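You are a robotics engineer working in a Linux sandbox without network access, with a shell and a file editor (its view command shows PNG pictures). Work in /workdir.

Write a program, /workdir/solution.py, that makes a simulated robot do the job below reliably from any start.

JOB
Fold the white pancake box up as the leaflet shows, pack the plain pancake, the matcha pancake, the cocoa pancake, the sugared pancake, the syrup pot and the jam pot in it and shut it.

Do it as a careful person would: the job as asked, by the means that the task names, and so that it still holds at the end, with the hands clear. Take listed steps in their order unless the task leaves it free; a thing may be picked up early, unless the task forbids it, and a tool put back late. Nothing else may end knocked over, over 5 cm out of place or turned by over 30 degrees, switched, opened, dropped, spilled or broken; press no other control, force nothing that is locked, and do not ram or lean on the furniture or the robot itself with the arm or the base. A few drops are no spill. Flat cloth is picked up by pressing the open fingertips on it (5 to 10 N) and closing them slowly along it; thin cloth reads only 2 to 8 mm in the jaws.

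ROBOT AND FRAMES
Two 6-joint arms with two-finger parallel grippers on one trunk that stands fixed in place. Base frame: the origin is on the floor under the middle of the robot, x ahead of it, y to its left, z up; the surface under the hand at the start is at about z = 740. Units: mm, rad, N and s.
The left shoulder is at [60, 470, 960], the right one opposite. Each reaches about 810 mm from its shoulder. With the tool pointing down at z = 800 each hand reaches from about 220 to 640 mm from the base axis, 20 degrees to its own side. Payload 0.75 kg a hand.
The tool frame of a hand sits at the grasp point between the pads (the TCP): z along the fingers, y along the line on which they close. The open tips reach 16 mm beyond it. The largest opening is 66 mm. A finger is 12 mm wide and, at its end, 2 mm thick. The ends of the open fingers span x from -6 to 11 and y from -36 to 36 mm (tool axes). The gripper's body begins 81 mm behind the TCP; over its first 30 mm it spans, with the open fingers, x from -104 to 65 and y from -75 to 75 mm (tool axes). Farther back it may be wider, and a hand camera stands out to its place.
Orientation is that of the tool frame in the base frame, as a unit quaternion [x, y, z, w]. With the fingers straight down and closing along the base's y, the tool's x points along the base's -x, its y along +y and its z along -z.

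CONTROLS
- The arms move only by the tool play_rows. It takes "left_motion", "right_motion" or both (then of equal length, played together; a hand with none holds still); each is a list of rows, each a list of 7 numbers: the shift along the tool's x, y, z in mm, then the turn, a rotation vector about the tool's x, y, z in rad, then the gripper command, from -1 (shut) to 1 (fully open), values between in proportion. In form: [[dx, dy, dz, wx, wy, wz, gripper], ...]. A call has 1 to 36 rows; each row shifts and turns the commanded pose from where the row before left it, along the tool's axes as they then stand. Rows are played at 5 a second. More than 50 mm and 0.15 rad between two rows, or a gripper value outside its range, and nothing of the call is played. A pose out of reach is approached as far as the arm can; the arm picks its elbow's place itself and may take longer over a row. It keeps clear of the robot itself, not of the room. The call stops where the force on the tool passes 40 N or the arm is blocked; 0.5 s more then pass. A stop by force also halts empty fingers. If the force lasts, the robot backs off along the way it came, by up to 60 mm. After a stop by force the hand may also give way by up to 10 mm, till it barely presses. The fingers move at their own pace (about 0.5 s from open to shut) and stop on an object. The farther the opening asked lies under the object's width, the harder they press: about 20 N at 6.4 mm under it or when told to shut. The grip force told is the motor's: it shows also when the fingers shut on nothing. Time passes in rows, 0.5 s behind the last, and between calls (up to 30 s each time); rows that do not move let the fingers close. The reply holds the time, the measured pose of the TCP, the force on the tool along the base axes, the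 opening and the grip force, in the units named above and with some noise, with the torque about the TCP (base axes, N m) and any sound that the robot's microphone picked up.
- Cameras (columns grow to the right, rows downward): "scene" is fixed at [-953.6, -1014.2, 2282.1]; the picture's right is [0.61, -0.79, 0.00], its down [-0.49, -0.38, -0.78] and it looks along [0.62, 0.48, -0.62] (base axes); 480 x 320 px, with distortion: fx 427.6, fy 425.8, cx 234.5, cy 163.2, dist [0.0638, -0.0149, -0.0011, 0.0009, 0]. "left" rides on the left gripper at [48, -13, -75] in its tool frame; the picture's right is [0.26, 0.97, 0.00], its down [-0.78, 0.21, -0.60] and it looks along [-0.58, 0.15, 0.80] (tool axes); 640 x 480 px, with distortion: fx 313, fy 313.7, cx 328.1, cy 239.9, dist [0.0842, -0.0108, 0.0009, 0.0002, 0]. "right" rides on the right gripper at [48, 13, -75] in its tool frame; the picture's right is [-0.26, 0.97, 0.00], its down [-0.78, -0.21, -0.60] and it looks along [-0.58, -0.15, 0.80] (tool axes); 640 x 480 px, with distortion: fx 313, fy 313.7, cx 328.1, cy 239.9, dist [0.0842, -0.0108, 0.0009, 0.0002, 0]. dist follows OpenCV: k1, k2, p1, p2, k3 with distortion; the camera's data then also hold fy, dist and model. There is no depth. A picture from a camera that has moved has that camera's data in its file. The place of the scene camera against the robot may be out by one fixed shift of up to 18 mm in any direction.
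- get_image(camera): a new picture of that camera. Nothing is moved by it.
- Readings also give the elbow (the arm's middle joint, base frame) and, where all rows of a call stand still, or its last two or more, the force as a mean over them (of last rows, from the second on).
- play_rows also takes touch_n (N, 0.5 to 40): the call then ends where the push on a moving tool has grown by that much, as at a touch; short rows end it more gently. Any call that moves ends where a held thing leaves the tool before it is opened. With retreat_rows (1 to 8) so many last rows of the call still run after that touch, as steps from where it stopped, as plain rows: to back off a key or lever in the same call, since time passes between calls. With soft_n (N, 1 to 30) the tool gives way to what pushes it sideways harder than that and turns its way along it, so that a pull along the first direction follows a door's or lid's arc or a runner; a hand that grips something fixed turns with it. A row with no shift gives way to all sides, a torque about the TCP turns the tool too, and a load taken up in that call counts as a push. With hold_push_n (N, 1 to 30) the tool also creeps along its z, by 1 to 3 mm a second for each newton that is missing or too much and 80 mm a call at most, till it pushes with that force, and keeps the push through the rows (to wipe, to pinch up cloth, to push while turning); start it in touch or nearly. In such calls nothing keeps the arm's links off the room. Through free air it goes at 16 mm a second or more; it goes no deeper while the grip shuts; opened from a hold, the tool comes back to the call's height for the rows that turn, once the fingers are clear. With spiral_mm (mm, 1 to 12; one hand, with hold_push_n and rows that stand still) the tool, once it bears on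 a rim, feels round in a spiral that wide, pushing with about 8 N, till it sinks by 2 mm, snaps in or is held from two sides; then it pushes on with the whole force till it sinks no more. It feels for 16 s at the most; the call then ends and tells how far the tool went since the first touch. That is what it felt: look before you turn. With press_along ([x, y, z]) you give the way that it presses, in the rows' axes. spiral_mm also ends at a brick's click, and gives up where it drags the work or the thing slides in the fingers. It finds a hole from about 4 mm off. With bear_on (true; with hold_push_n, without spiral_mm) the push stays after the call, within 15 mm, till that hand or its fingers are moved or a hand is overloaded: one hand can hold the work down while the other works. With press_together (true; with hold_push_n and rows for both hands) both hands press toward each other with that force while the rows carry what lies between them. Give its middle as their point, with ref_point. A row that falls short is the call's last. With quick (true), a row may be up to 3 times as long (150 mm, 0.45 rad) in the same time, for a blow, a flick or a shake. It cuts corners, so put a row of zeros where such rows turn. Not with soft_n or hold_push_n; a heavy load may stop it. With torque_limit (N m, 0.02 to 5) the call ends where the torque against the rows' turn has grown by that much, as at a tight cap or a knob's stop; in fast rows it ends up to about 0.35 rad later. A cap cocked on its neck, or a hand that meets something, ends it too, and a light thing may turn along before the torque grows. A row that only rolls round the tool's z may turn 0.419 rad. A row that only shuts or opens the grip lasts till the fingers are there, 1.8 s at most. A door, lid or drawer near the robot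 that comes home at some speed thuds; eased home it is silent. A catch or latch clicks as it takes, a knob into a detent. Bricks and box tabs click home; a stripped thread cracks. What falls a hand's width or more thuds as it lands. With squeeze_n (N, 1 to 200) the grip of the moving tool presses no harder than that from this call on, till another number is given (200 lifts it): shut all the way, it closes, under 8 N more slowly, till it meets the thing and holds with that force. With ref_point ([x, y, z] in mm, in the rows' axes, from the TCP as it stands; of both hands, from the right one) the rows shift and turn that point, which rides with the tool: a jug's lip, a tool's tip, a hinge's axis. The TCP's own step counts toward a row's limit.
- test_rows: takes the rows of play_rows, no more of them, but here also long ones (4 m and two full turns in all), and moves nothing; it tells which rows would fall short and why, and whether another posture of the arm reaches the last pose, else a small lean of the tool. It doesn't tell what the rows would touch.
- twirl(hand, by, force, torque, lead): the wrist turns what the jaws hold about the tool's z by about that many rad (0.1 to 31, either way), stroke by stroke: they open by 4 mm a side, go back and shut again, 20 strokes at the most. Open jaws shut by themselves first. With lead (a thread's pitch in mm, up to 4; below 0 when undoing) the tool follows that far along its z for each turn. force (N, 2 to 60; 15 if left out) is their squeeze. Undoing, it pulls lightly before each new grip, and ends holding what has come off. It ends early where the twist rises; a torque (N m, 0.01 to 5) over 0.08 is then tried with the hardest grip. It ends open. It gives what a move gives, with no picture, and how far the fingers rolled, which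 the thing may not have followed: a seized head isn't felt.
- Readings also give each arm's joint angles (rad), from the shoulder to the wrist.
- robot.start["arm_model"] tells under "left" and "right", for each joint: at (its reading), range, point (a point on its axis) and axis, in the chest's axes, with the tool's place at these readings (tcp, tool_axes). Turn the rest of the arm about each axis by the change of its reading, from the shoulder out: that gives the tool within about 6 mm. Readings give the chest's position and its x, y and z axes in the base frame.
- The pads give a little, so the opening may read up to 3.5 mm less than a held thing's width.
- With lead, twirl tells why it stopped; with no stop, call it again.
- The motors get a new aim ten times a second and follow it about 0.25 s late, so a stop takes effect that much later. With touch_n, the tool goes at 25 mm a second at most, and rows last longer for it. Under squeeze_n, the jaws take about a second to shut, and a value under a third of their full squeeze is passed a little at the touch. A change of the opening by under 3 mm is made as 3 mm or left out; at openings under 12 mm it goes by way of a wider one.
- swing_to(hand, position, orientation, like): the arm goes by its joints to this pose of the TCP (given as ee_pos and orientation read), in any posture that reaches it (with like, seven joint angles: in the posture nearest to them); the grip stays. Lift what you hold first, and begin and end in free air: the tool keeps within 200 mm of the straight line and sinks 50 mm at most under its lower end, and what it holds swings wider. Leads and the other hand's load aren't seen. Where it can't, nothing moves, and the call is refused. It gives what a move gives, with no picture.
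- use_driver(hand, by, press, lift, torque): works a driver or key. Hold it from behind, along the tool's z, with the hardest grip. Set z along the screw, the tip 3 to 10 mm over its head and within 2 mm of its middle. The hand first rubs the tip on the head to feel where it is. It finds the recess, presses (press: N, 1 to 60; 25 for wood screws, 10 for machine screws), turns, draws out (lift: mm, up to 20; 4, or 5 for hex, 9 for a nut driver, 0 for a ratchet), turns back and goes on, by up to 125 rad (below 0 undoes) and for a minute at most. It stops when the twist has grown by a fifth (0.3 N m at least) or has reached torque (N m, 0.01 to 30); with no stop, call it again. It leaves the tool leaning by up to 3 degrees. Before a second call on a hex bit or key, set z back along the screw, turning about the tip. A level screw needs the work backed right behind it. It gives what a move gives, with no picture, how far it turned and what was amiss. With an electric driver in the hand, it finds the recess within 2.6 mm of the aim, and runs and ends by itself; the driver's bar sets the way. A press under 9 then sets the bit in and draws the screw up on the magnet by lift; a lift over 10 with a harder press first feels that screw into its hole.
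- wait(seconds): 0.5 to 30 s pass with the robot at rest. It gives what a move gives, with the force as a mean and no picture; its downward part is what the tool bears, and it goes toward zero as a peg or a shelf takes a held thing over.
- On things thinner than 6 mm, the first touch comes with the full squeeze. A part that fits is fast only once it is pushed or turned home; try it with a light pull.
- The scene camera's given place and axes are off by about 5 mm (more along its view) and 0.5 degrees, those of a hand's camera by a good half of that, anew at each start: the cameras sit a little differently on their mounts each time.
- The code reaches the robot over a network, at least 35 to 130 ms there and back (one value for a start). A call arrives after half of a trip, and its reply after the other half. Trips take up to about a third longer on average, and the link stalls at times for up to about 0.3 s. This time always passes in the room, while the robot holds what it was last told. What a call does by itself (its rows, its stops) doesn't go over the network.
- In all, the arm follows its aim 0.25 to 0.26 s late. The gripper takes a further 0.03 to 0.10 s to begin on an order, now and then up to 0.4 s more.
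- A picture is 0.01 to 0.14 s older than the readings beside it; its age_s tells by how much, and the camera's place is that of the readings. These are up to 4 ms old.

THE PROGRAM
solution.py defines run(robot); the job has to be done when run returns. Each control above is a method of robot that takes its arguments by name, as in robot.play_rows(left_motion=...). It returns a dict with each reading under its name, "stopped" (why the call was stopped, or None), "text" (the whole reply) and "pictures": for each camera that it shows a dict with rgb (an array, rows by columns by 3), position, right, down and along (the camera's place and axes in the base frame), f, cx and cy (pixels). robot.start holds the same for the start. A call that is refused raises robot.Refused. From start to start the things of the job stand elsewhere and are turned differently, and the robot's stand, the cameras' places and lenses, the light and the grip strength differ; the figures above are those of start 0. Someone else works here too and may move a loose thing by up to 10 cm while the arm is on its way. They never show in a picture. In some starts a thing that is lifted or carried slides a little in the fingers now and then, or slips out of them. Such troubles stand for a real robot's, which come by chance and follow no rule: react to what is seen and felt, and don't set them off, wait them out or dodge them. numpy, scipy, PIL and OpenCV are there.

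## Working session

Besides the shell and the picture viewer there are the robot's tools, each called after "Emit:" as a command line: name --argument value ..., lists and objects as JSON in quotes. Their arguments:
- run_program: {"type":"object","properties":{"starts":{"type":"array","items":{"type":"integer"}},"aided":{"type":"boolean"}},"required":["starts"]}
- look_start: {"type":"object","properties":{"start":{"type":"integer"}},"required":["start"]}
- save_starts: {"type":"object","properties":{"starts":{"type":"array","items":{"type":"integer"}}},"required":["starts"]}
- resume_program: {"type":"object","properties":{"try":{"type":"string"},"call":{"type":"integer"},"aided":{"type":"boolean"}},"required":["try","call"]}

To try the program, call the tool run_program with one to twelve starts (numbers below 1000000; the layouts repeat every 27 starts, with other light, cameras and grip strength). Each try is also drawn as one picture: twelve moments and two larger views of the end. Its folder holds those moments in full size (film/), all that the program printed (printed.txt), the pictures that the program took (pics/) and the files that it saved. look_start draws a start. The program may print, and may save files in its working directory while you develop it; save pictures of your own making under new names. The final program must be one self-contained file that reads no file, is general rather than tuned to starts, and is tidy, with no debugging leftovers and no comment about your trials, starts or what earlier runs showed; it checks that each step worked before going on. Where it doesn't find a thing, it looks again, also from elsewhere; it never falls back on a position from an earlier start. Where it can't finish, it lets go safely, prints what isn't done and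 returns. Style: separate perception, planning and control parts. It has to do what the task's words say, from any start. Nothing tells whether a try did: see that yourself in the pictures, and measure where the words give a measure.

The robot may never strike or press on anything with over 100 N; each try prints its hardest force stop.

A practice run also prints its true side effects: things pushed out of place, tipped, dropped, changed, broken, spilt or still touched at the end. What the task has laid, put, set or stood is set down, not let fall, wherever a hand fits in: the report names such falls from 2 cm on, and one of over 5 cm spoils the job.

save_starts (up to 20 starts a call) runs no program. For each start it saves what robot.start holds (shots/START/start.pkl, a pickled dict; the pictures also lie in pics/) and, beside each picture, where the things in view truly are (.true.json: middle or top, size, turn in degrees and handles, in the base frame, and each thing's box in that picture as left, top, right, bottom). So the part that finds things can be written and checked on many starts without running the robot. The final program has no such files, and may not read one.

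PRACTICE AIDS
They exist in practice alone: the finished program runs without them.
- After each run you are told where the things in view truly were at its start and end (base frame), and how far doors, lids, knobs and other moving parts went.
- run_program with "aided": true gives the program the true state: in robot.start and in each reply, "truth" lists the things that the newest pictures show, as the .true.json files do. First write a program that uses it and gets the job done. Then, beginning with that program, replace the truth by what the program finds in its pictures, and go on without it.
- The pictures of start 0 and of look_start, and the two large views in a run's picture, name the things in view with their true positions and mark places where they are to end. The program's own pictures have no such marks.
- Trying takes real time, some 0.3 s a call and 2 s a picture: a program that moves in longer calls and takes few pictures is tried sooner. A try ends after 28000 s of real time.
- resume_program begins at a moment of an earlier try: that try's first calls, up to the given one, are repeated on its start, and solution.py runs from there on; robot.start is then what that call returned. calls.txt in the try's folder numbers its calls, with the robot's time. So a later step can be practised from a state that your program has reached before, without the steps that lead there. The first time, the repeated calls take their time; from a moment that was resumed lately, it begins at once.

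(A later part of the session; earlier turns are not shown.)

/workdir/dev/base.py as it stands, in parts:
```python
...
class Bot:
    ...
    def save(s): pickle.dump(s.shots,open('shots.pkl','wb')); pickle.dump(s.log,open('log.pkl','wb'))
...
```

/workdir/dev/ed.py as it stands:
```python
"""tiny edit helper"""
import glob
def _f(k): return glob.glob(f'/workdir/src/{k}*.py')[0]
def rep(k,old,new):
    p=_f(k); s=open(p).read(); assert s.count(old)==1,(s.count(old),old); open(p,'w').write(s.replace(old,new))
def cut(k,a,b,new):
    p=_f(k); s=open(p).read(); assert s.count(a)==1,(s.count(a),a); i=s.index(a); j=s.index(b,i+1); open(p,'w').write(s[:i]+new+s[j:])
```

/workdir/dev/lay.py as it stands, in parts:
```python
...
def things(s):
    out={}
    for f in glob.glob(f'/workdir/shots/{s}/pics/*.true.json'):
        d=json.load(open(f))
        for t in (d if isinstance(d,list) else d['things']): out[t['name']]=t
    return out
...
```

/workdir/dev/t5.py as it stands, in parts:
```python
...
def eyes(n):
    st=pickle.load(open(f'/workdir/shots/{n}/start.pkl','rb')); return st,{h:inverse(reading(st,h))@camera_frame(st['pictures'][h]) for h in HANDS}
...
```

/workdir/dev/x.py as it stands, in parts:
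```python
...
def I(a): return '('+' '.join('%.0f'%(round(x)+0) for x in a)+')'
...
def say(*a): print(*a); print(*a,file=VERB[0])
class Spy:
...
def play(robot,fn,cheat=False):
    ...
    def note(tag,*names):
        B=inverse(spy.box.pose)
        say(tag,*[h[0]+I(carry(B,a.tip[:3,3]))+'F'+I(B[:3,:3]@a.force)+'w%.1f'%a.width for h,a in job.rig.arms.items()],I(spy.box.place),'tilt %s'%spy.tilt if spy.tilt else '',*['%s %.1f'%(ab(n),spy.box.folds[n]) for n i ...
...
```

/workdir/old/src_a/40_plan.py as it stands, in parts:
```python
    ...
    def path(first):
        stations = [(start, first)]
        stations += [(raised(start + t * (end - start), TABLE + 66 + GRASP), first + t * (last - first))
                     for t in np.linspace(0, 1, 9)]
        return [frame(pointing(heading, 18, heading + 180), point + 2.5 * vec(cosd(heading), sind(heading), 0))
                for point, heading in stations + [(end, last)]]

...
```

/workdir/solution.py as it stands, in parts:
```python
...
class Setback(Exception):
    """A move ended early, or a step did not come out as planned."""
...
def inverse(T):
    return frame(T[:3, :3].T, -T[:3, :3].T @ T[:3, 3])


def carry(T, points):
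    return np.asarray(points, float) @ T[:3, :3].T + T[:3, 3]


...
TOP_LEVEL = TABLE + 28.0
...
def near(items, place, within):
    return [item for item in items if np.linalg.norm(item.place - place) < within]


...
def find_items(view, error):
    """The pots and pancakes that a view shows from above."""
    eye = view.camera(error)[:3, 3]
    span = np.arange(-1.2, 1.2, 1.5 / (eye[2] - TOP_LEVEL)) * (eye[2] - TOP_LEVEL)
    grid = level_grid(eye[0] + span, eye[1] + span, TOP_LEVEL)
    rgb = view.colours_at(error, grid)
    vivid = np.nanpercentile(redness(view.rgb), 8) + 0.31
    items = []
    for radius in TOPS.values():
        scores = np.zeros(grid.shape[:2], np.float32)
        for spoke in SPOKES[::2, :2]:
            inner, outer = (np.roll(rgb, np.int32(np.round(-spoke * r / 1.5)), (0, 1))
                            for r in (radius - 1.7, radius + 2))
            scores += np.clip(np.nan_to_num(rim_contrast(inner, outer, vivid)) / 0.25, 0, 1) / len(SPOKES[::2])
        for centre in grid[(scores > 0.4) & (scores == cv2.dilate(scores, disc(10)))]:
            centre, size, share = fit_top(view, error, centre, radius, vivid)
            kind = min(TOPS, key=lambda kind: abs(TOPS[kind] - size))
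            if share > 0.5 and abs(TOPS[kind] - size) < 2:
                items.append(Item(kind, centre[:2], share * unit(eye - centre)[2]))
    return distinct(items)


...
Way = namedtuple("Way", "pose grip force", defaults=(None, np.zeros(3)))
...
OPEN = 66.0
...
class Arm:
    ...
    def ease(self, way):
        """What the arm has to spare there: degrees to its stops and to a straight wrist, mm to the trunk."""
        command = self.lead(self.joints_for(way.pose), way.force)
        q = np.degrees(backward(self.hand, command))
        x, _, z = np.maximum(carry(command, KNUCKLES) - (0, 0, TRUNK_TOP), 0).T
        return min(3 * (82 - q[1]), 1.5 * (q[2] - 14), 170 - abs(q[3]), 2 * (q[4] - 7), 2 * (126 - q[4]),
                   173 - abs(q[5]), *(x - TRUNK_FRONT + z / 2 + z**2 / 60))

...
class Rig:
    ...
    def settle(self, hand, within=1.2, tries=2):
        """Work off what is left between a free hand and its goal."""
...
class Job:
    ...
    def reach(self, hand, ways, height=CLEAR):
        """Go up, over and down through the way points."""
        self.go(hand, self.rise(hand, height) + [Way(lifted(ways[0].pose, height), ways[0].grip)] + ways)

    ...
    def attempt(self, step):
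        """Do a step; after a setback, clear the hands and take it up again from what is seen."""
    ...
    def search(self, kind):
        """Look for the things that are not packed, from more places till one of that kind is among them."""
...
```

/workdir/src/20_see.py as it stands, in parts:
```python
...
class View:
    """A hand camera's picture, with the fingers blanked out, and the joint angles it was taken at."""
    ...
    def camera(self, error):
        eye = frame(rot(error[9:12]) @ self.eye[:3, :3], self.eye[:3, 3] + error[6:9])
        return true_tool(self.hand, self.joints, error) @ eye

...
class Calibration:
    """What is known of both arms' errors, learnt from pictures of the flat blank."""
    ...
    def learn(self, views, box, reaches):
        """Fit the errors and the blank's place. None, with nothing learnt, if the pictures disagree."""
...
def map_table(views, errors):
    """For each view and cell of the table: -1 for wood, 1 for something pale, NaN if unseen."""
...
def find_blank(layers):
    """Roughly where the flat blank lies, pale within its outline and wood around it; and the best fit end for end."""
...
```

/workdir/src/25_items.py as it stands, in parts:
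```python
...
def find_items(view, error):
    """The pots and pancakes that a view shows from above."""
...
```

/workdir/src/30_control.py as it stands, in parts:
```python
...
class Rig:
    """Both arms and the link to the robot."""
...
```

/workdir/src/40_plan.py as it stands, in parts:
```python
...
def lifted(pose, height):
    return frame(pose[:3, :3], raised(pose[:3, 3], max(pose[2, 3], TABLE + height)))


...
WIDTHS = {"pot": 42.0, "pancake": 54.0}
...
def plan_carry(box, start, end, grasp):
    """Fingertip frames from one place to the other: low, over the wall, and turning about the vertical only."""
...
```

View /workdir/pics/f1088.png

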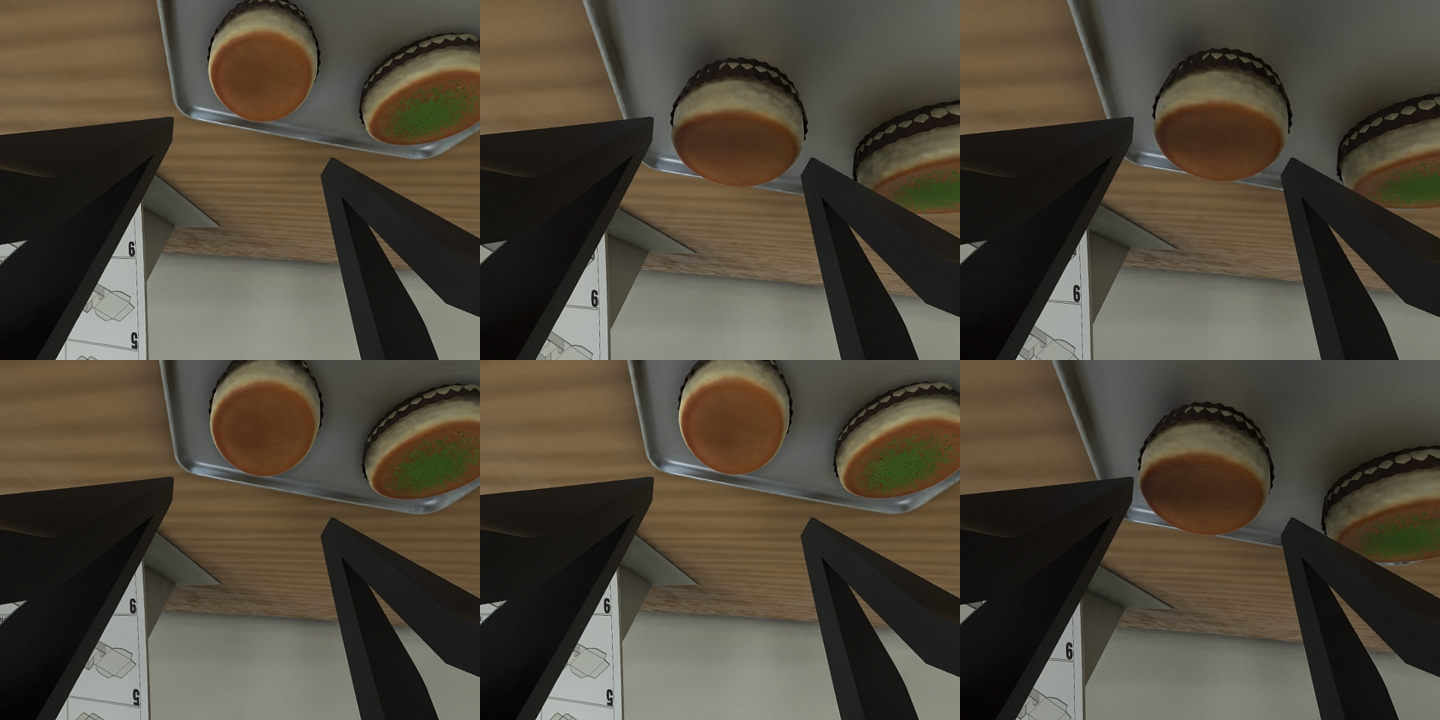

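Emit:
save_starts --starts '[1088]'

```text
shots/1088: start.pkl, pics/000_scene.true.json, pics/000_right.true.json, pics/000_left.true.json
```

```bash
cd /workdir; sed -n '/^SPOTS/,$p' src/40_plan.py; sed -n '/^class View/,/^def /p' src/20_see.py | head -60; cat > dev/off.py <<'E'
import sys,json; sys.path.insert(0,'/workdir/dev')
from x import *
def load(run,start):
    d='/workdir/runs/%s/'%run; S=pickle.load(open('/workdir/shots/%d/start.pkl'%start,'rb'))
    class R: start=S
    rig=Rig(R)
    calls=[int(l.split()[0]) for l in open(d+'calls.txt') if 'get_image' in l]
    fs=sorted(glob.glob(d+'pics/*.png'),key=lambda f:int(f.split('/')[-1].split('_')[0]))[3:]
    m=dict(zip(calls,fs))
    def view(c,w=66):
        f=m[c]; h=f[:-4].split('_')[-1]; return View(h,{**json.load(open(f[:-3]+'json')),'rgb':cv2.imread(f)[...,::-1].copy()},rig.eyes[h],w)
    return calls,view,rig
def calibrate(view,groups):
    cal=Calibration()
    for g in groups:
        views=[view(c) for c in g]
        for rough in find_blank(map_table(views,cal.errors)):
            b=cal.learn(views,rough,(60,45,30,20,12,8,5,3,3))
            if b: print('box',I(b.place)); break
    return cal
E
cat > /tmp/t.py <<'E'
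import sys; sys.path.insert(0,'/workdir/dev')
from off import *
calls,view,rig=load('099_start1088',1088)
cal=calibrate(view,[[c for c in calls if c<=24],[c for c in calls if 42<=c<=65]])
pickle.dump(cal.errors,open('/tmp/err1088.pkl','wb')); e=cal.errors['left']; print(np.degrees(e[:6]),e[6:])
for c in (305,309,313,331,347,350,365,383,387,709,713,728,732,748,752,767,771):
    v=view(c); print(c,I(v.camera(e)[:3,3]),[(i.kind[:3],I(i.place),round(i.merit,2)) for i in find_items(v,e)])
E
timeout 500 python3 /tmp/t.py
```

```text
SPOTS = [("pot", (0, -30)), ("pot", (0, 26))] + [("pancake", (u, v)) for v in (-32, 28) for u in (54, -54)]
WIDTHS = {"pot": 42.0, "pancake": 54.0}
GRASP = 11.0  # height of the fingertips over the foot of what they carry
GRASP_LEVEL = TABLE + CARD + GRASP


def fills(box, item, kind, spot):
    return item.kind == kind and np.linalg.norm(carry(box.pose, (*spot, 0))[:2] - item.place) < 14


def is_packed(box, item):
    return any(fills(box, item, *spot) for spot in SPOTS)


def waiting(box, items, kind):
    return [item for item in items if item.kind == kind and not is_packed(box, item)]


def hand_points(opening):
    """Points along the fingers' edges and round the gripper's body, in the fingertip frame."""
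    back = np.arange(0.0, 80, 3)
    fingers = [np.c_[x, s * (opening / 2 + y), -back]
               for s in (-1, 1) for x in (-5 - 0.21 * back, 5 + 0.31 * back) for y in (0 * back, 2 + 0.515 * back)]
    body = sides_of([(62, 75, -97), (62, -75, -97), (-107, -75, -97), (-107, 75, -97)])
    return np.vstack(fingers + [np.linspace(a, b, 50) for a, b in body])


def crowding(box, others, points):
    """How badly points of the hand come near the box and the other things."""
    gaps = [(carry(inverse(box.pose @ box.panel(slab.panel)), points) @ slab.normals.T - slab.offsets).max(-1)
            for slab in SLABS]
    gaps += [np.maximum(np.linalg.norm(points[..., :2] - other.place, axis=-1) - WIDTHS[other.kind] / 2,
                        points[..., 2] - TOP_LEVEL) for other in others]
    return (np.maximum(7 - np.min(gaps, 0), 0) ** 2).sum(-1)


def plan_carry(box, start, end, grasp):
    """Fingertip frames from one place to the other: low, over the wall, and turning about the vertical only."""
    tilt, first, last = grasp
    poses = []
    for t in np.linspace(0, 1, 25):
        point = start + t * (end - start)
        u, v, _ = abs(carry(inverse(box.pose), (*point, 0)))
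        lift = np.interp(max(u - 104, v - 84), (45, 80), (66, 40))
        poses.append(reaching("left", vec(*point, GRASP_LEVEL + lift), first + t * (last - first), tilt))
    down = [frame(T[:3, :3], raised(T[:3, 3], GRASP_LEVEL)) for T in (poses[0], poses[-1])]
    return [frame(origin=raised(5 * T[:3, 2], 0)) @ T for T in (down[0], *poses, down[1])]


def choose_grasp(arm, box, item, end, others):
    """The tilt, and the swerves at both ends, that leave the arm and the fingers most room."""
    def strain(pose):
        return max(15 - arm.ease(Way(pose)), 0) ** 3

    def best(place, tilt):
        swerves = np.arange(-150, 151, 10)
        poses = [reaching("left", vec(*place, GRASP_LEVEL), swerve, tilt) for swerve in swerves]
        costs = crowding(box, others, np.array([carry(T, hand) + raised(5 * T[:3, 2], 0) for T in poses]))
        costs += [strain(T) + strain(lifted(T, 80)) for T in poses] + abs(swerves) / 30
        return costs.min(), swerves[costs.argmin()]

    hand, options = hand_points(WIDTHS[item.kind] + 10), []
    for tilt in (-12, -6, 0, 6, 12, 18, 24):
        (cost0, first), (cost1, last) = best(item.place, tilt), best(end, tilt)
        way_cost = max(map(strain, plan_carry(box, item.place, end, (tilt, first, last))))
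        options.append((cost0 + cost1 + way_cost + abs(tilt - 6) / 6, (tilt, first, last)))
    return min(options)


def choose_item(arm, box, items, kind, end):
    """The thing to take next, and its grasp. One that lies astray in the box comes first."""
    options = []
    for item in waiting(box, items, kind):
        cost, grasp = choose_grasp(arm, box, item, end, [other for other in items if other is not item])
        options.append(((not near([item], box.place[:2], 100), cost), item, grasp))
    return min(options, key=lambda option: option[0])[1:]
class View:
    """A hand camera's picture, with the fingers blanked out, and the joint angles it was taken at."""

    def __init__(self, hand, picture, eye, opening):
        self.hand, self.eye = hand, eye
        self.joints = backward(hand, camera_frame(picture) @ inverse(eye))
        self.focal = vec(picture["f"], picture.get("fy", picture["f"]))
        self.centre = vec(picture["cx"], picture["cy"])
        self.dist = vec(*picture.get("dist", np.zeros(5)))
        self.rgb = cv2.GaussianBlur(picture["rgb"].astype(np.float32), (0, 0), 0.7) + 4
        self.rgb[self.fingers(opening)] = np.nan

    def fingers(self, opening):
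        height, width = self.rgb.shape[:2]
        pixels = np.stack(np.meshgrid(np.arange(4, width, 8), np.arange(4, height, 8)), -1)
        x, y, z = carry(self.eye, self.rays(pixels)[..., None, :] * np.arange(24, 130, 2)[:, None]).T
        back, out = 16 - z, abs(y) - opening / 2
        ridge = 11 + 0.33 * back + 0.5 * np.clip(back - 48, 0, 14) - 0.25 * out
        inside = (back > -2) & (out > -2.5) & (out < 5 + 0.55 * back) & (x > -3 - 0.22 * back) & (x < ridge)
        return cv2.resize(np.uint8(inside.any(0).T) * 255, (width, height)) > 0

    def camera(self, error):
        eye = frame(rot(error[9:12]) @ self.eye[:3, :3], self.eye[:3, 3] + error[6:9])
        return true_tool(self.hand, self.joints, error) @ eye

    def rays(self, pixels):
        flat = ((pixels - self.centre) / self.focal).reshape(-1, 1, 2)
        flat = cv2.undistortPoints(flat, np.eye(3), self.dist)[:, 0]
        return unit(np.c_[flat, np.ones(len(flat))]).reshape(*pixels.shape[:-1], 3)

    def project(self, points):
        """Pixels of points given in the camera's frame."""
        x, y = np.moveaxis(np.clip(points[..., :2] / np.maximum(points[..., 2:], 1), -1.7, 1.7), -1, 0)
        k1, k2, p1, p2, k3 = self.dist
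        r = x * x + y * y
        radial = 1 + r * (k1 + r * (k2 + r * k3))
        radial = np.where(r < 2.5, radial, 1)
        return np.stack([x * radial + 2 * p1 * x * y + p2 * (r + 2 * x * x),
                         y * radial + 2 * p2 * x * y + p1 * (r + 2 * y * y)], -1) * self.focal + self.centre

    def colours(self, pixels):
        """Colours at a grid of pixels; NaN where nothing is seen."""
        return cv2.remap(self.rgb, np.float32(pixels), None, cv2.INTER_LINEAR, borderValue=(np.nan,) * 3)

    def colours_at(self, error, points):
        return self.colours(self.project(carry(inverse(self.camera(error)), points)))


# ---- The box's edges: white faces against brown cut edges and the brown table ----------------

NOTHING, FACE, CUT = range(3)
Slab = namedtuple("Slab", "panel normals offsets kinds")
Matches = namedtuple("Matches", "panels points normals targets tried")


def sides_of(outline):
box (463 -160 11)
box (392 -136 1)
[ 1.2 -0.4 -0.4 -1.2  2.5 -2.8] [ 1.7 -2.3  4.5  0.  -0.  -0.   0.6  1.  -0.  -0.   0.   0. ]
305 (310 79 1001) [('pot', '(381 -12)', np.float64(0.88)), ('pot', '(384 -71)', np.float64(0.81))]
309 (502 246 869) [('pan', '(578 226)', np.float64(0.72)), ('pan', '(607 307)', np.float64(0.49))]
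313 (502 244 825) []
331 (503 243 825) []
347 (503 244 870) [('pan', '(578 226)', np.float64(0.76)), ('pan', '(607 307)', np.float64(0.47))]
350 (502 244 827) []
365 (503 244 869) [('pan', '(578 226)', np.float64(0.76)), ('pan', '(607 307)', np.float64(0.47))]
383 (503 245 868) [('pan', '(578 226)', np.float64(0.74)), ('pan', '(607 307)', np.float64(0.47))]
387 (503 246 825) []
709 (506 250 870) [('pan', '(578 226)', np.float64(0.75)), ('pan', '(607 307)', np.float64(0.53))]
713 (505 250 829) [('pan', '(578 226)', np.float64(0.62))]
728 (545 313 887) [('pan', '(607 307)', np.float64(0.83))]
732 (544 314 843) [('pan', '(607 307)', np.float64(0.75))]
748 (468 342 891) [('pan', '(523 338)', np.float64(0.89))]
752 (466 342 851) [('pan', '(523 338)', np.float64(0.82))]
767 (455 264 901) [('pan', '(493 257)', np.float64(0.85))]
771 (454 263 860) [('pan', '(493 257)', np.float64(0.9))]
```

```bash
cd /workdir; python3 - <<'E'
import sys; sys.path.insert(0,'dev')
from ed import *
rep('25','''    span = np.arange(-1.2, 1.2, 1.5 / (eye[2] - TOP_LEVEL)) * (eye[2] - TOP_LEVEL)
''','''    reach = max(1.2 * (eye[2] - TOP_LEVEL), 150)
    span = np.arange(-reach, reach, 1.5)
''')
E
cat > /tmp/t.py <<'E'
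import sys; sys.path.insert(0,'/workdir/dev')
from off import *
calls,view,rig=load('099_start1088',1088)
e=pickle.load(open('/tmp/err1088.pkl','rb'))['left']
for c in (292,295,309,313,331,350,387,404,423,442,713,732,752,771):
    v=view(c); print(c,I(v.camera(e)[:3,3]),*[i.kind[:3]+I(i.place)+'%.2f'%i.merit for i in find_items(v,e)])
E
python3 /tmp/t.py; t=$(grep "CKPT fold_lid" runs/075_start49/log.txt | awk '{print $3}'); grep " $t s" runs/075_start49/calls.txt
cat > dev/e10.py <<'E'
import x
from x import *
def go(job,note):
    self=job; arm=self.rig.arms['left']; self.search('pot'); rng=np.random.default_rng(0)
    for item in list(self.items):
        out=[]
        for tilt,swerve in ((24,0),(24,40),(24,-40),(24,90),(24,-90),(18,130),(18,-130),(-12,0)):
            pose=plan_carry(self.box,item.place,item.place,(tilt,swerve,swerve))[0]
            if min(arm.ease(Way(lifted(pose,h))) for h in (27,95))<5: continue
            self.reach('left',[Way(lifted(pose,70),min(OPEN, WIDTHS[item.kind] + 16))]); s='%d/%d:'%(tilt,swerve)
            for h in (27,70):
                self.rig.settle('left'); seen=near(x.find_items(self.rig.view('left'),arm.error),item.place,30)
                s+=('!'*(seen[0].kind!=item.kind)+I(seen[0].place-item.place)) if seen else 'NONE'
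                if not seen: break
                if h==27: self.go('left',[Way(lifted(plan_carry(self.box,seen[0].place,item.place,(tilt,swerve,swerve))[0],33+10*(abs(swerve)>50)))],8)
            out.append(s)
        say(item.kind,I(item.place),*out)
def run(robot): x.play(robot,go)
E
printf "import sys; sys.path.insert(0,'/workdir/dev')\nfrom e10 import run\n" > solution.py; sed -n 52,58p src/40_plan.py
```

```text
292 (381 369 891) pot(439 369)0.91 pan(523 338)0.64
295 (381 367 848) pot(438 369)0.81 pan(523 338)0.46
309 (502 246 869) pan(578 226)0.72 pan(607 307)0.49
313 (502 244 825) pan(578 226)0.49
331 (503 243 825) pan(578 227)0.49
350 (502 244 827) pan(578 226)0.50
387 (503 246 825) pan(578 226)0.55
404 (502 244 826) pan(578 226)0.49
423 (502 245 826) pan(577 226)0.52
442 (503 245 826) pan(577 226)0.54
713 (505 250 829) pan(578 226)0.61
732 (544 314 843) pan(607 307)0.77
752 (466 342 851) pan(523 338)0.83
771 (454 263 860) pan(493 257)0.90
238 799.9 s wait
def reaching(hand, point, swerve, tilt):
    """Fingertips at a point, tilted toward a heading `swerve` off the line from the shoulder, the camera behind."""
    dx, dy, _ = point - SHOULDER[hand]
    heading = np.degrees(np.arctan2(dy, dx)) + swerve
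    return frame(pointing(heading, tilt, heading + 180), point)
```

```bash
cd /workdir; sed -i 's/33+10\*(abs(swerve)>50)/27/' dev/e10.py
```

```text
(no output)
```

Emit:
resume_program --try "075_start49" --call 238 --aided false

```text
start 49: the program ran to its end; ended at 1300 s after 289 calls; force stops 0; side effects: none; picture: runs/101_start49/film.png
truly, at the start (base frame, mm): white pancake box middle [333.0, -94.0, 741.0], turned -177.0 degrees; plain pancake middle [465.0, 242.0, 756.0], turned 134.0 degrees; white pancake box inside top [333.0, -96.0, 743.0], turned -177.0 degrees; matcha pancake middle [525.0, 181.0, 756.0], turned -146.0 degrees; cocoa pancake middle [529.0, 305.0, 756.0], turned -66.0 degrees; sugared pancake middle [589.0, 243.0, 756.0], turned 14.0 degrees; syrup pot middle [594.0, 368.0, 756.0], turned -46.0 degrees; jam pot middle [654.0, 306.0, 756.0], turned -46.0 degrees; white pancake box front wall middle [328.0, 14.0, 741.0], turned to -0.0 degrees (shut 90.0, open 0.0); white pancake box wall top middle [326.0, 44.0, 741.0], turned to -0.0 degrees (shut 90.0, open 0.0); white pancake box left side middle [461.0, -88.0, 741.0], turned to 0.0 degrees (shut 90.0, open 0.0); white pancake box inner wall middle [325.0, 73.0, 741.0], turned to -0.0 degrees (shut 90.0, open 0.0); white pancake box left front ear middle [455.0, 19.0, 741.0], turned to -0.0 degrees (shut 90.0, open 0.0); white pancake box right side middle [205.0, -100.0, 741.0], turned to -0.0 degrees (shut 90.0, open 0.0); white pancake box back wall middle [338.0, -202.0, 741.0], turned to -0.0 degrees (shut 90.0, open 0.0); white pancake box right front ear middle [200.0, 7.0, 741.0], turned to -0.0 degrees (shut 90.0, open 0.0)
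truly, at the end (base frame, mm): plain pancake middle [465.0, 242.0, 756.0], turned 134.0 degrees; matcha pancake middle [525.0, 181.0, 756.0], turned -146.0 degrees; cocoa pancake middle [529.0, 305.0, 756.0], turned -66.0 degrees; sugared pancake middle [589.0, 243.0, 756.0], turned 14.0 degrees; syrup pot middle [594.0, 368.0, 756.0], turned -46.0 degrees; jam pot middle [654.0, 306.0, 756.0], turned -46.0 degrees; steel tray middle [561.0, 276.0, 746.0], turned -46.0 degrees; white pancake box lid flap middle [356.0, -218.0, 925.0], turned to 57.0 degrees (shut 90.0, open 0.0); white pancake box lid middle [356.0, -186.0, 840.0], turned to 17.6 degrees (shut 90.0, open 0.0)
truly, parts that move: white pancake box front wall turns from 90 (shut) to 0 (open) degrees: -0 at the start, -0 to 91.3 on the way, 89.5 at the end; white pancake box wall top turns from 90 (shut) to 0 (open) degrees: -0 at the start, -0 to 86.6 on the way, 84.7 at the end; white pancake box left side turns from 90 (shut) to 0 (open) degrees: 0 at the start, 0 to 146.9 on the way, 89.2 at the end; white pancake box inner wall turns from 90 (shut) to 0 (open) degrees: -0 at the start, -0 to 109.8 on the way, 94.5 at the end; white pancake box left front ear turns from 90 (shut) to 0 (open) degrees: -0 at the start, -28.1 to 150.5 on the way, 89.6 at the end; white pancake box right side turns from 90 (shut) to 0 (open) degrees: -0 at the start, -0 to 149.1 on the way, 89.5 at the end; white pancake box back wall turns from 90 (shut) to 0 (open) degrees: -0 at the start, -0.4 to 39.8 on the way, 39.8 at the end; white pancake box right front ear turns from 90 (shut) to 0 (open) degrees: -0 at the start, -38.1 to 149.8 on the way, 89.6 at the end
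```

```bash
cd /workdir; dev/lg 1
```

```text
== 101_start49
pancake (526 183) 24/0:(-1 0)(0 -1) 24/40:(-1 0)(-1 0) 24/-40:(-1 0)(0 0) 24/90:(-1 0)(-1 0) 24/-90:(-1 0)(-1 0) 18/130:(-1 0)(-1 0) 18/-130:(-1 0)(-1 0)
pancake (530 308) 24/0:(-1 0)(-1 0) 24/40:(-1 0)(0 0) 24/-40:(-1 0)(-1 0) 24/90:(-1 0)(-1 0) 24/-90:(-1 0)(-2 0) 18/130:(-1 0)(-1 0) 18/-130:(-1 0)(-1 0) -12/0:(-1 0)(-1 0)
pancake (590 247) 24/0:(-1 0)(-1 0) 24/40:(-1 0)(-1 0) 24/-40:(-1 0)(-1 0) 24/90:(-1 0)(-1 0) 24/-90:(0 0)(-1 0)
pancake (466 245) 24/0:(-1 0)(0 0) 24/40:(-1 0)(0 0) 24/-40:(-1 0)(-1 0) 24/90:(-1 0)(-1 0) 24/-90:(-1 -1)(-2 -1) 18/130:(-1 0)(-1 0) 18/-130:(-1 -1)(-1 -1) -12/0:(-1 0)(-1 0)
pot (594 371) 24/0:(-1 0)(-1 1) 24/40:(-1 0)(-1 0) 24/-40:(0 0)(0 0) 24/90:(-1 0)(-1 1) 24/-90:(-1 0)(-1 0) 18/130:(-1 0)(-1 1) 18/-130:(-1 0)(-1 0) -12/0:(0 0)(0 0)
pot (654 310) 24/0:(0 0)(0 1) 24/40:(0 0)(0 0) 24/-40:(0 0)(0 0)
```

```bash
cd /workdir; cat > dev/scan.py <<'E'
import glob,sys
for d in sorted(sum([glob.glob('/workdir/runs/%s_*'%r) for r in sys.argv[1:]],[])):
    L=[l.split() for l in open(d+'/calls.txt')]
    fs=sorted(glob.glob(d+'/pics/*.png'),key=lambda f:int(f.split('/')[-1].split('_')[0]))[3:]; it=iter(fs); s=''
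    for l in L:
        if l[3]=='get_image': s+=next(it).split('_')[-1][0]
        elif l[3]=='swing_to': s+='S'
        elif l[3]=='wait': s+='.'
    import re
    print(d.split('start')[1].ljust(6),re.sub(r'([lr])\1{3,}',lambda m:m.group(1).upper()+str(len(m.group(0))),s))
E
python3 dev/scan.py 091 092 099; dev/build; awk 'length>120' solution.py | wc -l
```

```text
136    SSR4L6R8L6rr.r.R4.rrr.r.rlrl.l.L5.rrr.r.r.r.rL33.lSS
137    SSR4L6R8L6rr.r.R4.rrr.r.rlrl.l.L5.rrr.r.r.r.rL26.lSS
139    SSR4L6R7L6rr.R4.rrr.r.rlrl.l.L5.rrr.r.r.r.rL26.lSS
141    SSR4L6R6L6rr.R4.rrr.r.rlrl.l.L5.rrr.r.r.r.rL33.lSS
142    SSR4L6R7L6rr.r.R4.rrr.r.rlrl.l.L5.rrr.r.r.r.rL26.lSS
144    SSR4L6R8L6rr.r.R4.rrr.r.rlrl.l.L5.rrr.r.r.r.rL26.lSS
145    SSR4L6R8L6rr.R4.rrr.r.rlrl.l.L5.rrr.r.r.r.rL26.lSS
146    SSR4L6R7L6rr.R4.r.rrr.r.rlrl.l.L5.rrr.r.r.r.rL34.lSS
147    SSR4L6R7L6rr.r.R4.rrr.r.rlrl.l.L5.rrr.r.r.r.rL26.lSS
148    SSR4L6R8L6rr.r.R4.rrr.r.rlrl.l.llrlllSS.rrr.r.r.r.rL26.lSS
150    SSR4L6R7L6rr.R4.rrr.r.rlrl.l.L5.rrr.r.r.r.rL26.lSS
151    SSR4L6R7L6rr.R4.rrr.r.rlrl.l.L5.rrr.r.r.r.rL26.lSS
108025 SSR4L6R8L6rr.r.R4.rrr.r.rlrl.l.L5.rrr.r.r.r.rL26.lSS
10822  SSR4L6R6L6rr.R4.rrr.r.rlrl.l.L5.rrr.r.r.r.rL26.lSS
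13519  SSR4L6R6L6rr.R4.R4.r.rlrl.l.L5.rrr.r.r.r.rL26.lSS
16203  SSR4L6R7L6rr.r.R4.rrr.r.rlrl.l.llrlll.rrr.r.r.r.rL26.lSS
270026 SSR4L6R9L6rr.r.rrr.rrr.r.rlrl.l.L5.rrr.r.r.r.rL34.lSS
27021  SSR4L6R8L6rr.r.R4.rrr.r.rlrl.l.L5.rrr.r.r.r.rL26.lSS
2717   SSR4L6R7L6rr.r.R4.rrr.r.rlrl.l.L5.rrr.r.r.r.rL26.lSS
540005 SSR4L6R7L6rr.r.R4.rrr.r.rlrl.l.L5.rrr.r.r.r.rL26SSSSlSSl.lSSlSSSlSSSlSSS
54023  SSR4L6R7L6rr.r.R4.rrr.r.rlrl.l.L5.rrr.r.r.r.rL26.lSS
5418   SSR4L6R7L6rr.R4.rrr.r.rlrl.l.L5.rrr.r.r.r.rL26.lSS
81024  SSR4L6R7L6rr.r.R4.rrr.r.rlrl.l.L5SS.rrr.r.r.r.rL26.lSS
8120   SSR4L6R7L6rr.R4.rrr.r.rlrl.l.L5.rrr.r.r.r.rL33.lSS
1080   SSR4L6R7L6rr.r.R4.r.rrr.r.rlrl.l.llrlll.rrr.r.r.r.rL33.lSS
1081   SSR4L6R8L6rr.R4.rrr.r.rlrl.l.L6.rrr.r.r.r.rL26.lSS
1082   SSR4L6R8L6rr.r.R4.r.rrr.r.rlrl.l.L5.rrr.r.r.r.rL26.lSS
1083   SSR4L6R7L6rr.r.R4.rrr.r.rlrrrl.l.llrlll.rrr.r.r.r.rL26.lSS
1084   SSR4L6R7L6rr.r.R4.rrr.r.rlrl.l.L5.rrr.r.r.r.rL26.lSS
1085   SSR4L6R7L6rr.r.R4.rrr.r.rlrl.l.L5.rrr.r.r.r.rL26.lSS
1086   SSR4L6R6L6rr.r.R4.rrr.r.rlrl.l.L5.rrr.r.r.r.rL26.lSS
1087   SSR4L6R7L6rr.R4.rrr.r.rlrl.l.L5.rrr.r.r.r.rL9SSL17.lSS
1088   SSR4L6R8L6rr.r.R4.rrr.r.rlrl.l.llrlll.rrr.r.r.r.rL84SSL96SSL14.lSS
1089   SSR4L6R8L6rr.R4.rrr.r.rlrl.l.L5.rrr.r.r.r.rL26.lSS
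1090   SSR4L6R8L6rr.R4.rrr.r.rlrl.l.L5.rrr.r.r.r.rL26.lSS
1091   SSR4L6R7L6rr.R4.rrr.r.rlrl.l.L5.rrr.r.r.r.rL34.lSS
0
```

```bash
cd /workdir; n=$(grep -n swing_to runs/099_start1087/calls.txt | sed -n 3p | cut -d: -f1); sed -n "$((n-12)),$((n+30))p" runs/099_start1087/calls.txt | awk '{printf "%s %s %s; ",$1,$2,substr($4,1,1)}'; python3 - <<E
import glob,json,numpy as np
from PIL import Image
d='runs/099_start1087/'
calls=[int(l.split()[0]) for l in open(d+'calls.txt') if 'get_image' in l]
fs=sorted(glob.glob(d+'pics/*.png'),key=lambda f:int(f.split('/')[-1].split('_')[0]))[3:]
k=sum(c<$n for c in calls)
W=Image.new('RGB',(1440,360))
for i,f in enumerate((fs[k-1],fs[k],fs[k+3])): W.paste(Image.open(f).resize((480,360)),(i*480,0))
W.save('pics/f1087.png')
E
```

```text
255 885.8 p; 256 887.0 p; 257 888.3 p; 258 888.4 g; 259 890.9 p; 260 892.1 p; 261 892.2 g; 262 893.9 p; 263 896.9 p; 264 904.8 p; 265 908.8 p; 266 912.9 p; 267 913.8 s; 268 914.6 s; 269 918.6 p; 270 921.0 p; 271 921.1 g; 272 928.8 p; 273 930.1 p; 274 931.3 p; 275 931.4 g; 276 933.9 p; 277 935.1 p; 278 936.5 p; 279 936.7 g; 280 938.3 p; 281 941.6 p; 282 949.4 p; 283 953.4 p; 284 954.7 p; 285 956.0 p; 286 959.4 p; 287 962.4 p; 288 964.5 p; 289 964.6 g; 290 976.7 p; 291 976.8 g; 292 979.3 p; 293 979.4 g; 294 981.1 p; 295 984.4 p; 296 991.2 p; 297 992.5 p; 
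```

View /workdir/pics/f1087.png

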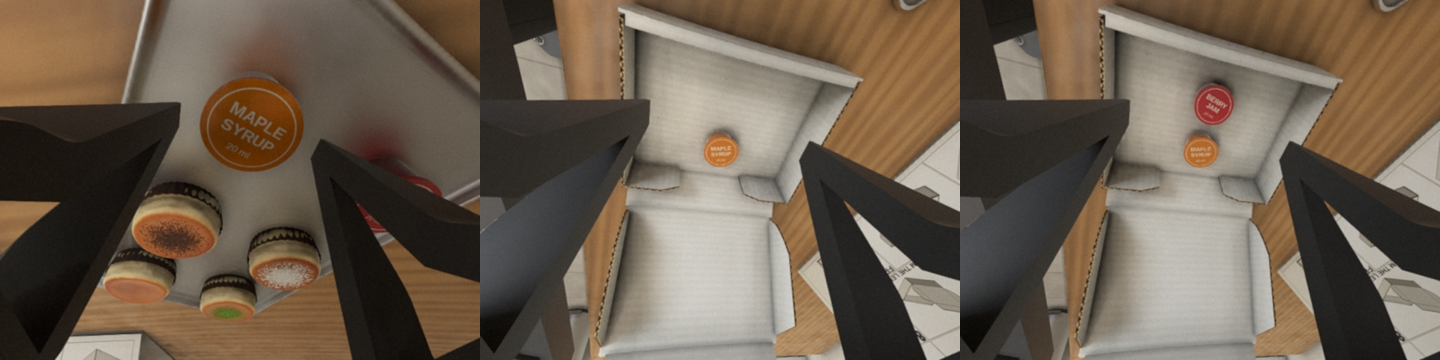

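```bash
cd /workdir; cat > dev/e11.py <<'E'
import x
from x import *
def go(job,note):
    spy=job.rig.robot; old=Job.go; n=[0]; drops={1:10,4:3,6:13,8:21}
    def go_(self,hand,ways,step=25,**o):
        if o.get('carrying'):
            n[0]+=1
            if n[0] in drops:
                k=drops[n[0]]; old(self,hand,ways[:k],step)
                old(self,hand,4*[ways[k-1]._replace(grip=OPEN)]); old(self,hand,5*[ways[k-1]._replace(grip=0)]); note('dropped')
                say('   ',*[k[:3]+I(t['centre'])+f" tilt {t['tilt']}"*bool(t['tilt']) for k,t in spy.things.items() if k.endswith(('pancake','pot'))])
                raise Setback('left the tool')
        return old(self,hand,ways,step,**o)
    Job.go=go_
    job.attempt(Job.pack)
    say(' packed',*[k[:3]+I(carry(inverse(spy.box.pose),t['centre']))+f" tilt {t['tilt']}"*bool(t['tilt']) for k,t in spy.things.items() if k.endswith(('pancake','pot'))])
def run(robot): x.play(robot,go)
E
printf "import sys; sys.path.insert(0,'/workdir/dev')\nfrom e11 import run\n" > solution.py
```

```text
(no output)
```

Emit:
resume_program --try "075_start49" --call 238 --aided true

```text
start 49: the program ran to its end; ended at 1369 s after 231 calls; force stops 0; side effects: plain pancake was let fall 5 cm into its place; picture: runs/102_start49/film.png
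truly, at the start (base frame, mm): white pancake box middle [333.0, -94.0, 741.0], turned -177.0 degrees; plain pancake middle [465.0, 242.0, 756.0], turned 134.0 degrees; white pancake box inside top [333.0, -96.0, 743.0], turned -177.0 degrees; matcha pancake middle [525.0, 181.0, 756.0], turned -146.0 degrees; cocoa pancake middle [529.0, 305.0, 756.0], turned -66.0 degrees; sugared pancake middle [589.0, 243.0, 756.0], turned 14.0 degrees; syrup pot middle [594.0, 368.0, 756.0], turned -46.0 degrees; jam pot middle [654.0, 306.0, 756.0], turned -46.0 degrees; white pancake box front wall middle [328.0, 14.0, 741.0], turned to -0.0 degrees (shut 90.0, open 0.0); white pancake box wall top middle [326.0, 44.0, 741.0], turned to -0.0 degrees (shut 90.0, open 0.0); white pancake box left side middle [461.0, -88.0, 741.0], turned to 0.0 degrees (shut 90.0, open 0.0); white pancake box inner wall middle [325.0, 73.0, 741.0], turned to -0.0 degrees (shut 90.0, open 0.0); white pancake box left front ear middle [455.0, 19.0, 741.0], turned to -0.0 degrees (shut 90.0, open 0.0); white pancake box right side middle [205.0, -100.0, 741.0], turned to -0.0 degrees (shut 90.0, open 0.0); white pancake box back wall middle [338.0, -202.0, 741.0], turned to -0.0 degrees (shut 90.0, open 0.0); white pancake box right front ear middle [200.0, 7.0, 741.0], turned to -0.0 degrees (shut 90.0, open 0.0)
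truly, at the end (base frame, mm): white pancake box middle [352.0, -20.0, 741.0], turned 180.0 degrees; plain pancake middle [409.0, 9.0, 755.0], turned 147.0 degrees; white pancake box inside top [352.0, -22.0, 743.0], turned 180.0 degrees; matcha pancake middle [302.0, 7.0, 755.0], turned -65.0 degrees; cocoa pancake middle [298.0, -52.0, 755.0], turned 168.0 degrees; sugared pancake middle [405.0, -54.0, 755.0], turned 0.0 degrees; syrup pot middle [355.0, 7.0, 761.0], turned -106.0 degrees; jam pot middle [352.0, -52.0, 755.0], turned -90.0 degrees; white pancake box wall top middle [353.0, 59.0, 795.0], turned to 84.7 degrees (shut 90.0, open 0.0); white pancake box right front ear middle [280.0, 59.0, 769.0], turned to 89.6 degrees (shut 90.0, open 0.0); white pancake box inner wall middle [353.0, 55.0, 769.0], turned to 94.5 degrees (shut 90.0, open 0.0); white pancake box front wall middle [353.0, 62.0, 768.0], turned to 89.5 degrees (shut 90.0, open 0.0); white pancake box right side middle [250.0, -19.0, 768.0], turned to 88.9 degrees (shut 90.0, open 0.0); white pancake box lid flap middle [351.0, -216.0, 924.0], turned to 57.0 degrees (shut 90.0, open 0.0); white pancake box right back ear middle [279.0, -99.0, 769.0], turned to 88.3 degrees (shut 90.0, open 0.0); white pancake box left side middle [454.0, -21.0, 768.0], turned to 89.2 degrees (shut 90.0, open 0.0)
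truly, parts that move: white pancake box front wall turns from 90 (shut) to 0 (open) degrees: -0 at the start, -0 to 89.5 on the way, 89.5 at the end; white pancake box wall top turns from 90 (shut) to 0 (open) degrees: -0 at the start, -0 to 84.7 on the way, 84.7 at the end; white pancake box left side turns from 90 (shut) to 0 (open) degrees: 0 at the start, 0 to 89.2 on the way, 89.2 at the end; white pancake box inner wall turns from 90 (shut) to 0 (open) degrees: -0 at the start, -0 to 94.5 on the way, 94.5 at the end; white pancake box left front ear turns from 90 (shut) to 0 (open) degrees: -0 at the start, -0 to 89.6 on the way, 89.6 at the end; white pancake box right side turns from 90 (shut) to 0 (open) degrees: -0 at the start, -0 to 89.5 on the way, 88.9 at the end; white pancake box back wall turns from 90 (shut) to 0 (open) degrees: -0 at the start, -0 to 39.9 on the way, 39.9 at the end; white pancake box right front ear turns from 90 (shut) to 0 (open) degrees: -0 at the start, -0 to 89.6 on the way, 89.6 at the end
```

```bash
cd /workdir; dev/lg 1 | head -50
```

```text
== 102_start49
dropped l(144 217 54)F(0 0 -1)w0.0 r(-26 -377 263)F(1 0 0)w65.7 (356 -23 0)
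    pla(465 243 756) mat(525 181 756) coc(529 305 756) sug(589 243 756) syr(474 192 762) tilt 76 jam(654 306 756)
SETBACK 893 left the tool ['pack:458', 'put:441'] (356 -23 0) back 40 lid 18 flap 57
dropped l(159 186 51)F(1 0 -1)w0.0 r(-25 -375 263)F(-1 1 1)w65.7 (356 -23 0)
    pla(464 242 756) mat(512 162 756) coc(529 305 756) sug(589 243 756) syr(357 6 761) tilt 76 jam(355 -53 755)
SETBACK 1040 left the tool ['pack:458', 'put:441'] (356 -23 0) back 40 lid 18 flap 57
dropped l(28 116 82)F(-1 1 -1)w0.0 r(-25 -377 263)F(0 -1 0)w65.7 (356 -23 0)
    pla(381 94 752) mat(512 162 756) coc(529 305 756) sug(408 -56 755) syr(357 6 761) tilt 76 jam(355 -53 755)
SETBACK 1130 left the tool ['pack:458', 'put:441'] (356 -23 0) back 40 lid 18 flap 57
dropped l(53 44 83)F(3 -4 0)w0.0 r(-24 -376 263)F(0 1 0)w65.7 (356 -23 0)
    pla(406 21 755) mat(512 162 756) coc(301 -55 755) sug(408 -56 755) syr(357 6 761) tilt 76 jam(355 -54 755)
SETBACK 1222 left the tool ['pack:458', 'put:441'] (356 -23 0) front 90 top 85 inner 94 back 40 flap 57 nbe 88 fs 89 fbe 90 fw 87
 packed pla(57 29 15) mat(-50 27 15) coc(-54 -32 15) sug(53 -34 15) syr(3 27 21) tilt 76 jam(0 -32 15)
```

```bash
cd /workdir; grep "items" runs/102_start49/verb.txt | sed -n 9,26p | cut -c1-150; printf "import sys; sys.path.insert(0,'/workdir/dev')\nfrom obs import run\n" > solution.py
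```

```text
 items 852 pla(1 3) mat(1 2)
 items 852 pla(1 3) mat(1 2) sug(1 4)
 items 852 pla(1 3) coc(1 4) syr(-1 3) sug(1 4) jam(-1 4)
 items 852 mat(1 3) coc(1 3) sug(1 4) syr(-1 4) pla(1 3) jam(-1 4)
 items 859
 items 863
 items 873 syr(-1 4) jam(-1 4)
 items 876 syr(-1 4) jam(0 4)
 items 908
 items 919 jam(0 4)
 items 924 jam(0 4)
 items 951 jam(3 2)
 items 970 pla(1 2) mat(1 2) jam(3 3) syr(-2 3)
 items 970 pla(1 2) mat(1 3) sug(1 4) syr(-1 3)
 items 970 coc(1 3) pla(1 2) sug(1 4)
 items 970 mat(1 3) coc(1 3) sug(1 4) pla(1 2)
 items 977 jam(3 1)
 items 981 jam(3 2)
```

Emit:
resume_program --try "099_start1087" --call 266 --aided true

```text
start 1087: the program ran to its end; ended at 913 s after 3 calls; force stops 0; side effects: ta syrup is still touched; picture: runs/103_start1087/film.png
truly, at the start (base frame, mm): white pancake box middle [350.0, -173.0, 741.0], turned -164.0 degrees; plain pancake middle [490.0, 192.0, 756.0], turned -134.0 degrees; white pancake box inside top [350.0, -175.0, 743.0], turned -164.0 degrees; matcha pancake middle [549.0, 255.0, 756.0], turned -54.0 degrees; cocoa pancake middle [425.0, 254.0, 756.0], turned 26.0 degrees; sugared pancake middle [484.0, 317.0, 756.0], turned 106.0 degrees; syrup pot middle [360.0, 317.0, 756.0], turned 46.0 degrees; jam pot middle [419.0, 379.0, 756.0], turned 46.0 degrees; white pancake box wall top middle [311.0, -40.0, 741.0], turned to -0.0 degrees (shut 90.0, open 0.0); white pancake box front wall middle [319.0, -69.0, 741.0], turned to -0.0 degrees (shut 90.0, open 0.0); white pancake box inner wall middle [302.0, -12.0, 741.0], turned to -0.0 degrees (shut 90.0, open 0.0); white pancake box right front ear middle [197.0, -106.0, 741.0], turned to -0.0 degrees (shut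 90.0, open 0.0); white pancake box left front ear middle [442.0, -34.0, 741.0], turned to -0.0 degrees (shut 90.0, open 0.0); white pancake box right side middle [227.0, -209.0, 741.0], turned to 0.0 degrees (shut 90.0, open 0.0); white pancake box left side middle [473.0, -137.0, 741.0], turned to 0.0 degrees (shut 90.0, open 0.0); steel tray middle [453.0, 287.0, 746.0], turned 46.0 degrees
truly, at the end (base frame, mm): white pancake box middle [358.0, -16.0, 741.0], turned -179.0 degrees; plain pancake middle [490.0, 192.0, 756.0], turned -134.0 degrees; white pancake box inside top [358.0, -18.0, 743.0], turned -179.0 degrees; matcha pancake middle [549.0, 255.0, 756.0], turned -54.0 degrees; cocoa pancake middle [425.0, 254.0, 756.0], turned 26.0 degrees; sugared pancake middle [484.0, 317.0, 756.0], turned 106.0 degrees; syrup pot middle [360.0, -47.0, 761.0], turned 14.0 degrees; jam pot middle [419.0, 379.0, 756.0], turned 46.0 degrees; white pancake box back wall middle [360.0, -118.0, 759.0], turned to 41.0 degrees (shut 90.0, open 0.0); white pancake box left back ear middle [432.0, -93.0, 768.0], turned to 90.2 degrees (shut 90.0, open 0.0); white pancake box right back ear middle [288.0, -96.0, 768.0], turned to 90.0 degrees (shut 90.0, open 0.0); white pancake box left side middle [460.0, -14.0, 768.0], turned to 89.8 degrees (shut 90.0, open 0.0); white pancake box inner wall middle [357.0, 58.0, 769.0], turned to 93.8 degrees (shut 90.0, open 0.0); white pancake box right side middle [257.0, -18.0, 768.0], turned to 89.9 degrees (shut 90.0, open 0.0); white pancake box wall top middle [357.0, 62.0, 795.0], turned to 85.4 degrees (shut 90.0, open 0.0); white pancake box lid middle [361.0, -178.0, 842.0], turned to 17.9 degrees (shut 90.0, open 0.0)
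truly, parts that move: white pancake box wall top turns from 90 (shut) to 0 (open) degrees: -0 at the start, -0 to 92.8 on the way, 85.4 at the end; white pancake box front wall turns from 90 (shut) to 0 (open) degrees: -0 at the start, -0 to 91.3 on the way, 89.5 at the end; white pancake box inner wall turns from 90 (shut) to 0 (open) degrees: -0 at the start, -0 to 109.3 on the way, 93.8 at the end; white pancake box right front ear turns from 90 (shut) to 0 (open) degrees: -0 at the start, -46.1 to 148.5 on the way, 89.6 at the end; white pancake box left front ear turns from 90 (shut) to 0 (open) degrees: -0 at the start, -31.8 to 151.3 on the way, 89.6 at the end; white pancake box right side turns from 90 (shut) to 0 (open) degrees: 0 at the start, 0 to 151.2 on the way, 89.9 at the end; white pancake box left side turns from 90 (shut) to 0 (open) degrees: 0 at the start, 0 to 147.7 on the way, 89.8 at the end; white pancake box back wall turns from 90 (shut) to 0 (open) degrees: -0 at the start, -0.2 to 41 on the way, 41 at the end
['time_s: 912.9', 'left_ee_pos: [366.0, -42.5, 768.6]', 'left_orientation: [0.506, 0.862, -0.017, 0.034]', 'left_contact_force: [3.3, -5.7, -0.5]', 'left_ft_torque: [0.12, 0.05, 0.0]', 'left_gripper_width: 37.8', 'left_grasp_force: 4.3', 'right_ee_pos: [330.3, -395.7, 1016.5]', 'right_orientation: [-0.253, 0.963, 0.025, 0.088]', 'right_contact_force: [0.5, -1.0, 0.8]', 'right_ft_torque: [-0.02, 0.04, 0.03]', 'right_gripper_width: 65.8', 'right_grasp_force: 0.1', "left joints allow a turn about the tool's z of: [2.967, -2.967]", 'stopped in row 14 (left hand): the held thing left the tool; the commanded pose is now the measured one']
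left (358 -16 1) front 90 top 85 inner 94 back 41 ns 90 nfe 90 nbe 90 fs 90 ffe 90 fbe 90
right (358 -16 1) front 90 top 85 inner 94 back 41 ns 90 nfe 90 nbe 90 fs 90 ffe 90 fbe 90
scene (358 -16 1) top 85 inner 94 back 41 lid 18 ns 90 nbe 90 fs 90 fbe 90
```

```bash
cd /workdir; python3 - <<'E'
from PIL import Image
import glob
d='runs/103_start1087/pics/'
l=sorted(glob.glob(d+'*_left.png'))[-1]; l2=sorted(glob.glob('runs/102_start49/pics/*_left.png'))[-2]
W=Image.new('RGB',(1120,420))
W.paste(Image.open(l).resize((560,420)),(0,0)); W.paste(Image.open(l2).resize((560,420)),(560,0))
W.save('pics/f1087b.png')
E
grep "items" runs/102_start49/verb.txt | sed -n '27,31p;$p' | cut -c1-150; grep -h "put:\|pick:" runs/075_start49/verb.txt | head -16 | cut -c1-70
```

```text
 items 990 syr(-1 2) mat(1 3) pla(0 2)
 items 993 syr(0 0) mat(2 2)
 items 1013 jam(3 2) syr(-1 2)
 items 1021 mat(1 3) sug(0 4)
 items 1026 mat(1 3)
 items 1360 jam(3 3) mat(3 1) pla(2 3) sug(3 1) coc(3 0) syr(1 3)
840 pick:396 l (238 394 70) e(1 0 -1) F(0 0 0) w58 (356 -23 0) back 40
841 pick:398 l (238 394 70) e(1 1 -1) F(2 -1 0) w58 (356 -23 0) back 4
874 pick:396 l (231 365 70) e(0 1 -1) F(-2 1 0) w58 (356 -23 0) front 
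875 pick:398 l (231 365 70) e(1 1 0) F(5 -1 -1) w58 (356 -23 0) front 
876 pick:398 l (231 365 70) e(0 0 0) F(-2 0 -1) w58 (356 -23 0) front 
879 pick:405 l (231 364 27) e(-2 1 0) F(-3 1 0) w58 (356 -23 0) front 
880 pick:398 l (231 364 27) e(-1 0 0) F(0 0 0) w58 (356 -23 0) front 9
882 pick:405 l (231 365 14) e(-1 0 1) F(-4 1 0) w58 (356 -23 0) front 
885 pick:408 l (231 365 14) e(0 1 3) F(-3 1 0) w40 (356 -23 0) front 9
896 put:424 l (4 -29 80) e(-1 0 3) F(1 -3 0) w40 (356 -23 0) top 85 in
898 put:425 l (4 -29 80) e(-1 0 -1) F(3 -5 -1) w40 (356 -23 0) top 85 
901 put:428 l (4 -29 14) e(-1 1 3) F(-4 7 0) w40 (356 -23 0) front 90 
904 put:430 l (4 -29 80) e(-1 1 1) F(-3 6 -2) w50 (356 -23 0) front 90
915 pick:396 l (298 333 70) e(0 2 1) F(-6 1 -2) w57 (356 -23 0) back 4
916 pick:398 l (298 333 70) e(0 0 -1) F(-4 1 -1) w57 (356 -23 0) back 
919 pick:405 l (299 333 27) e(-3 0 -1) F(-5 1 -1) w57 (356 -23 0) back
```

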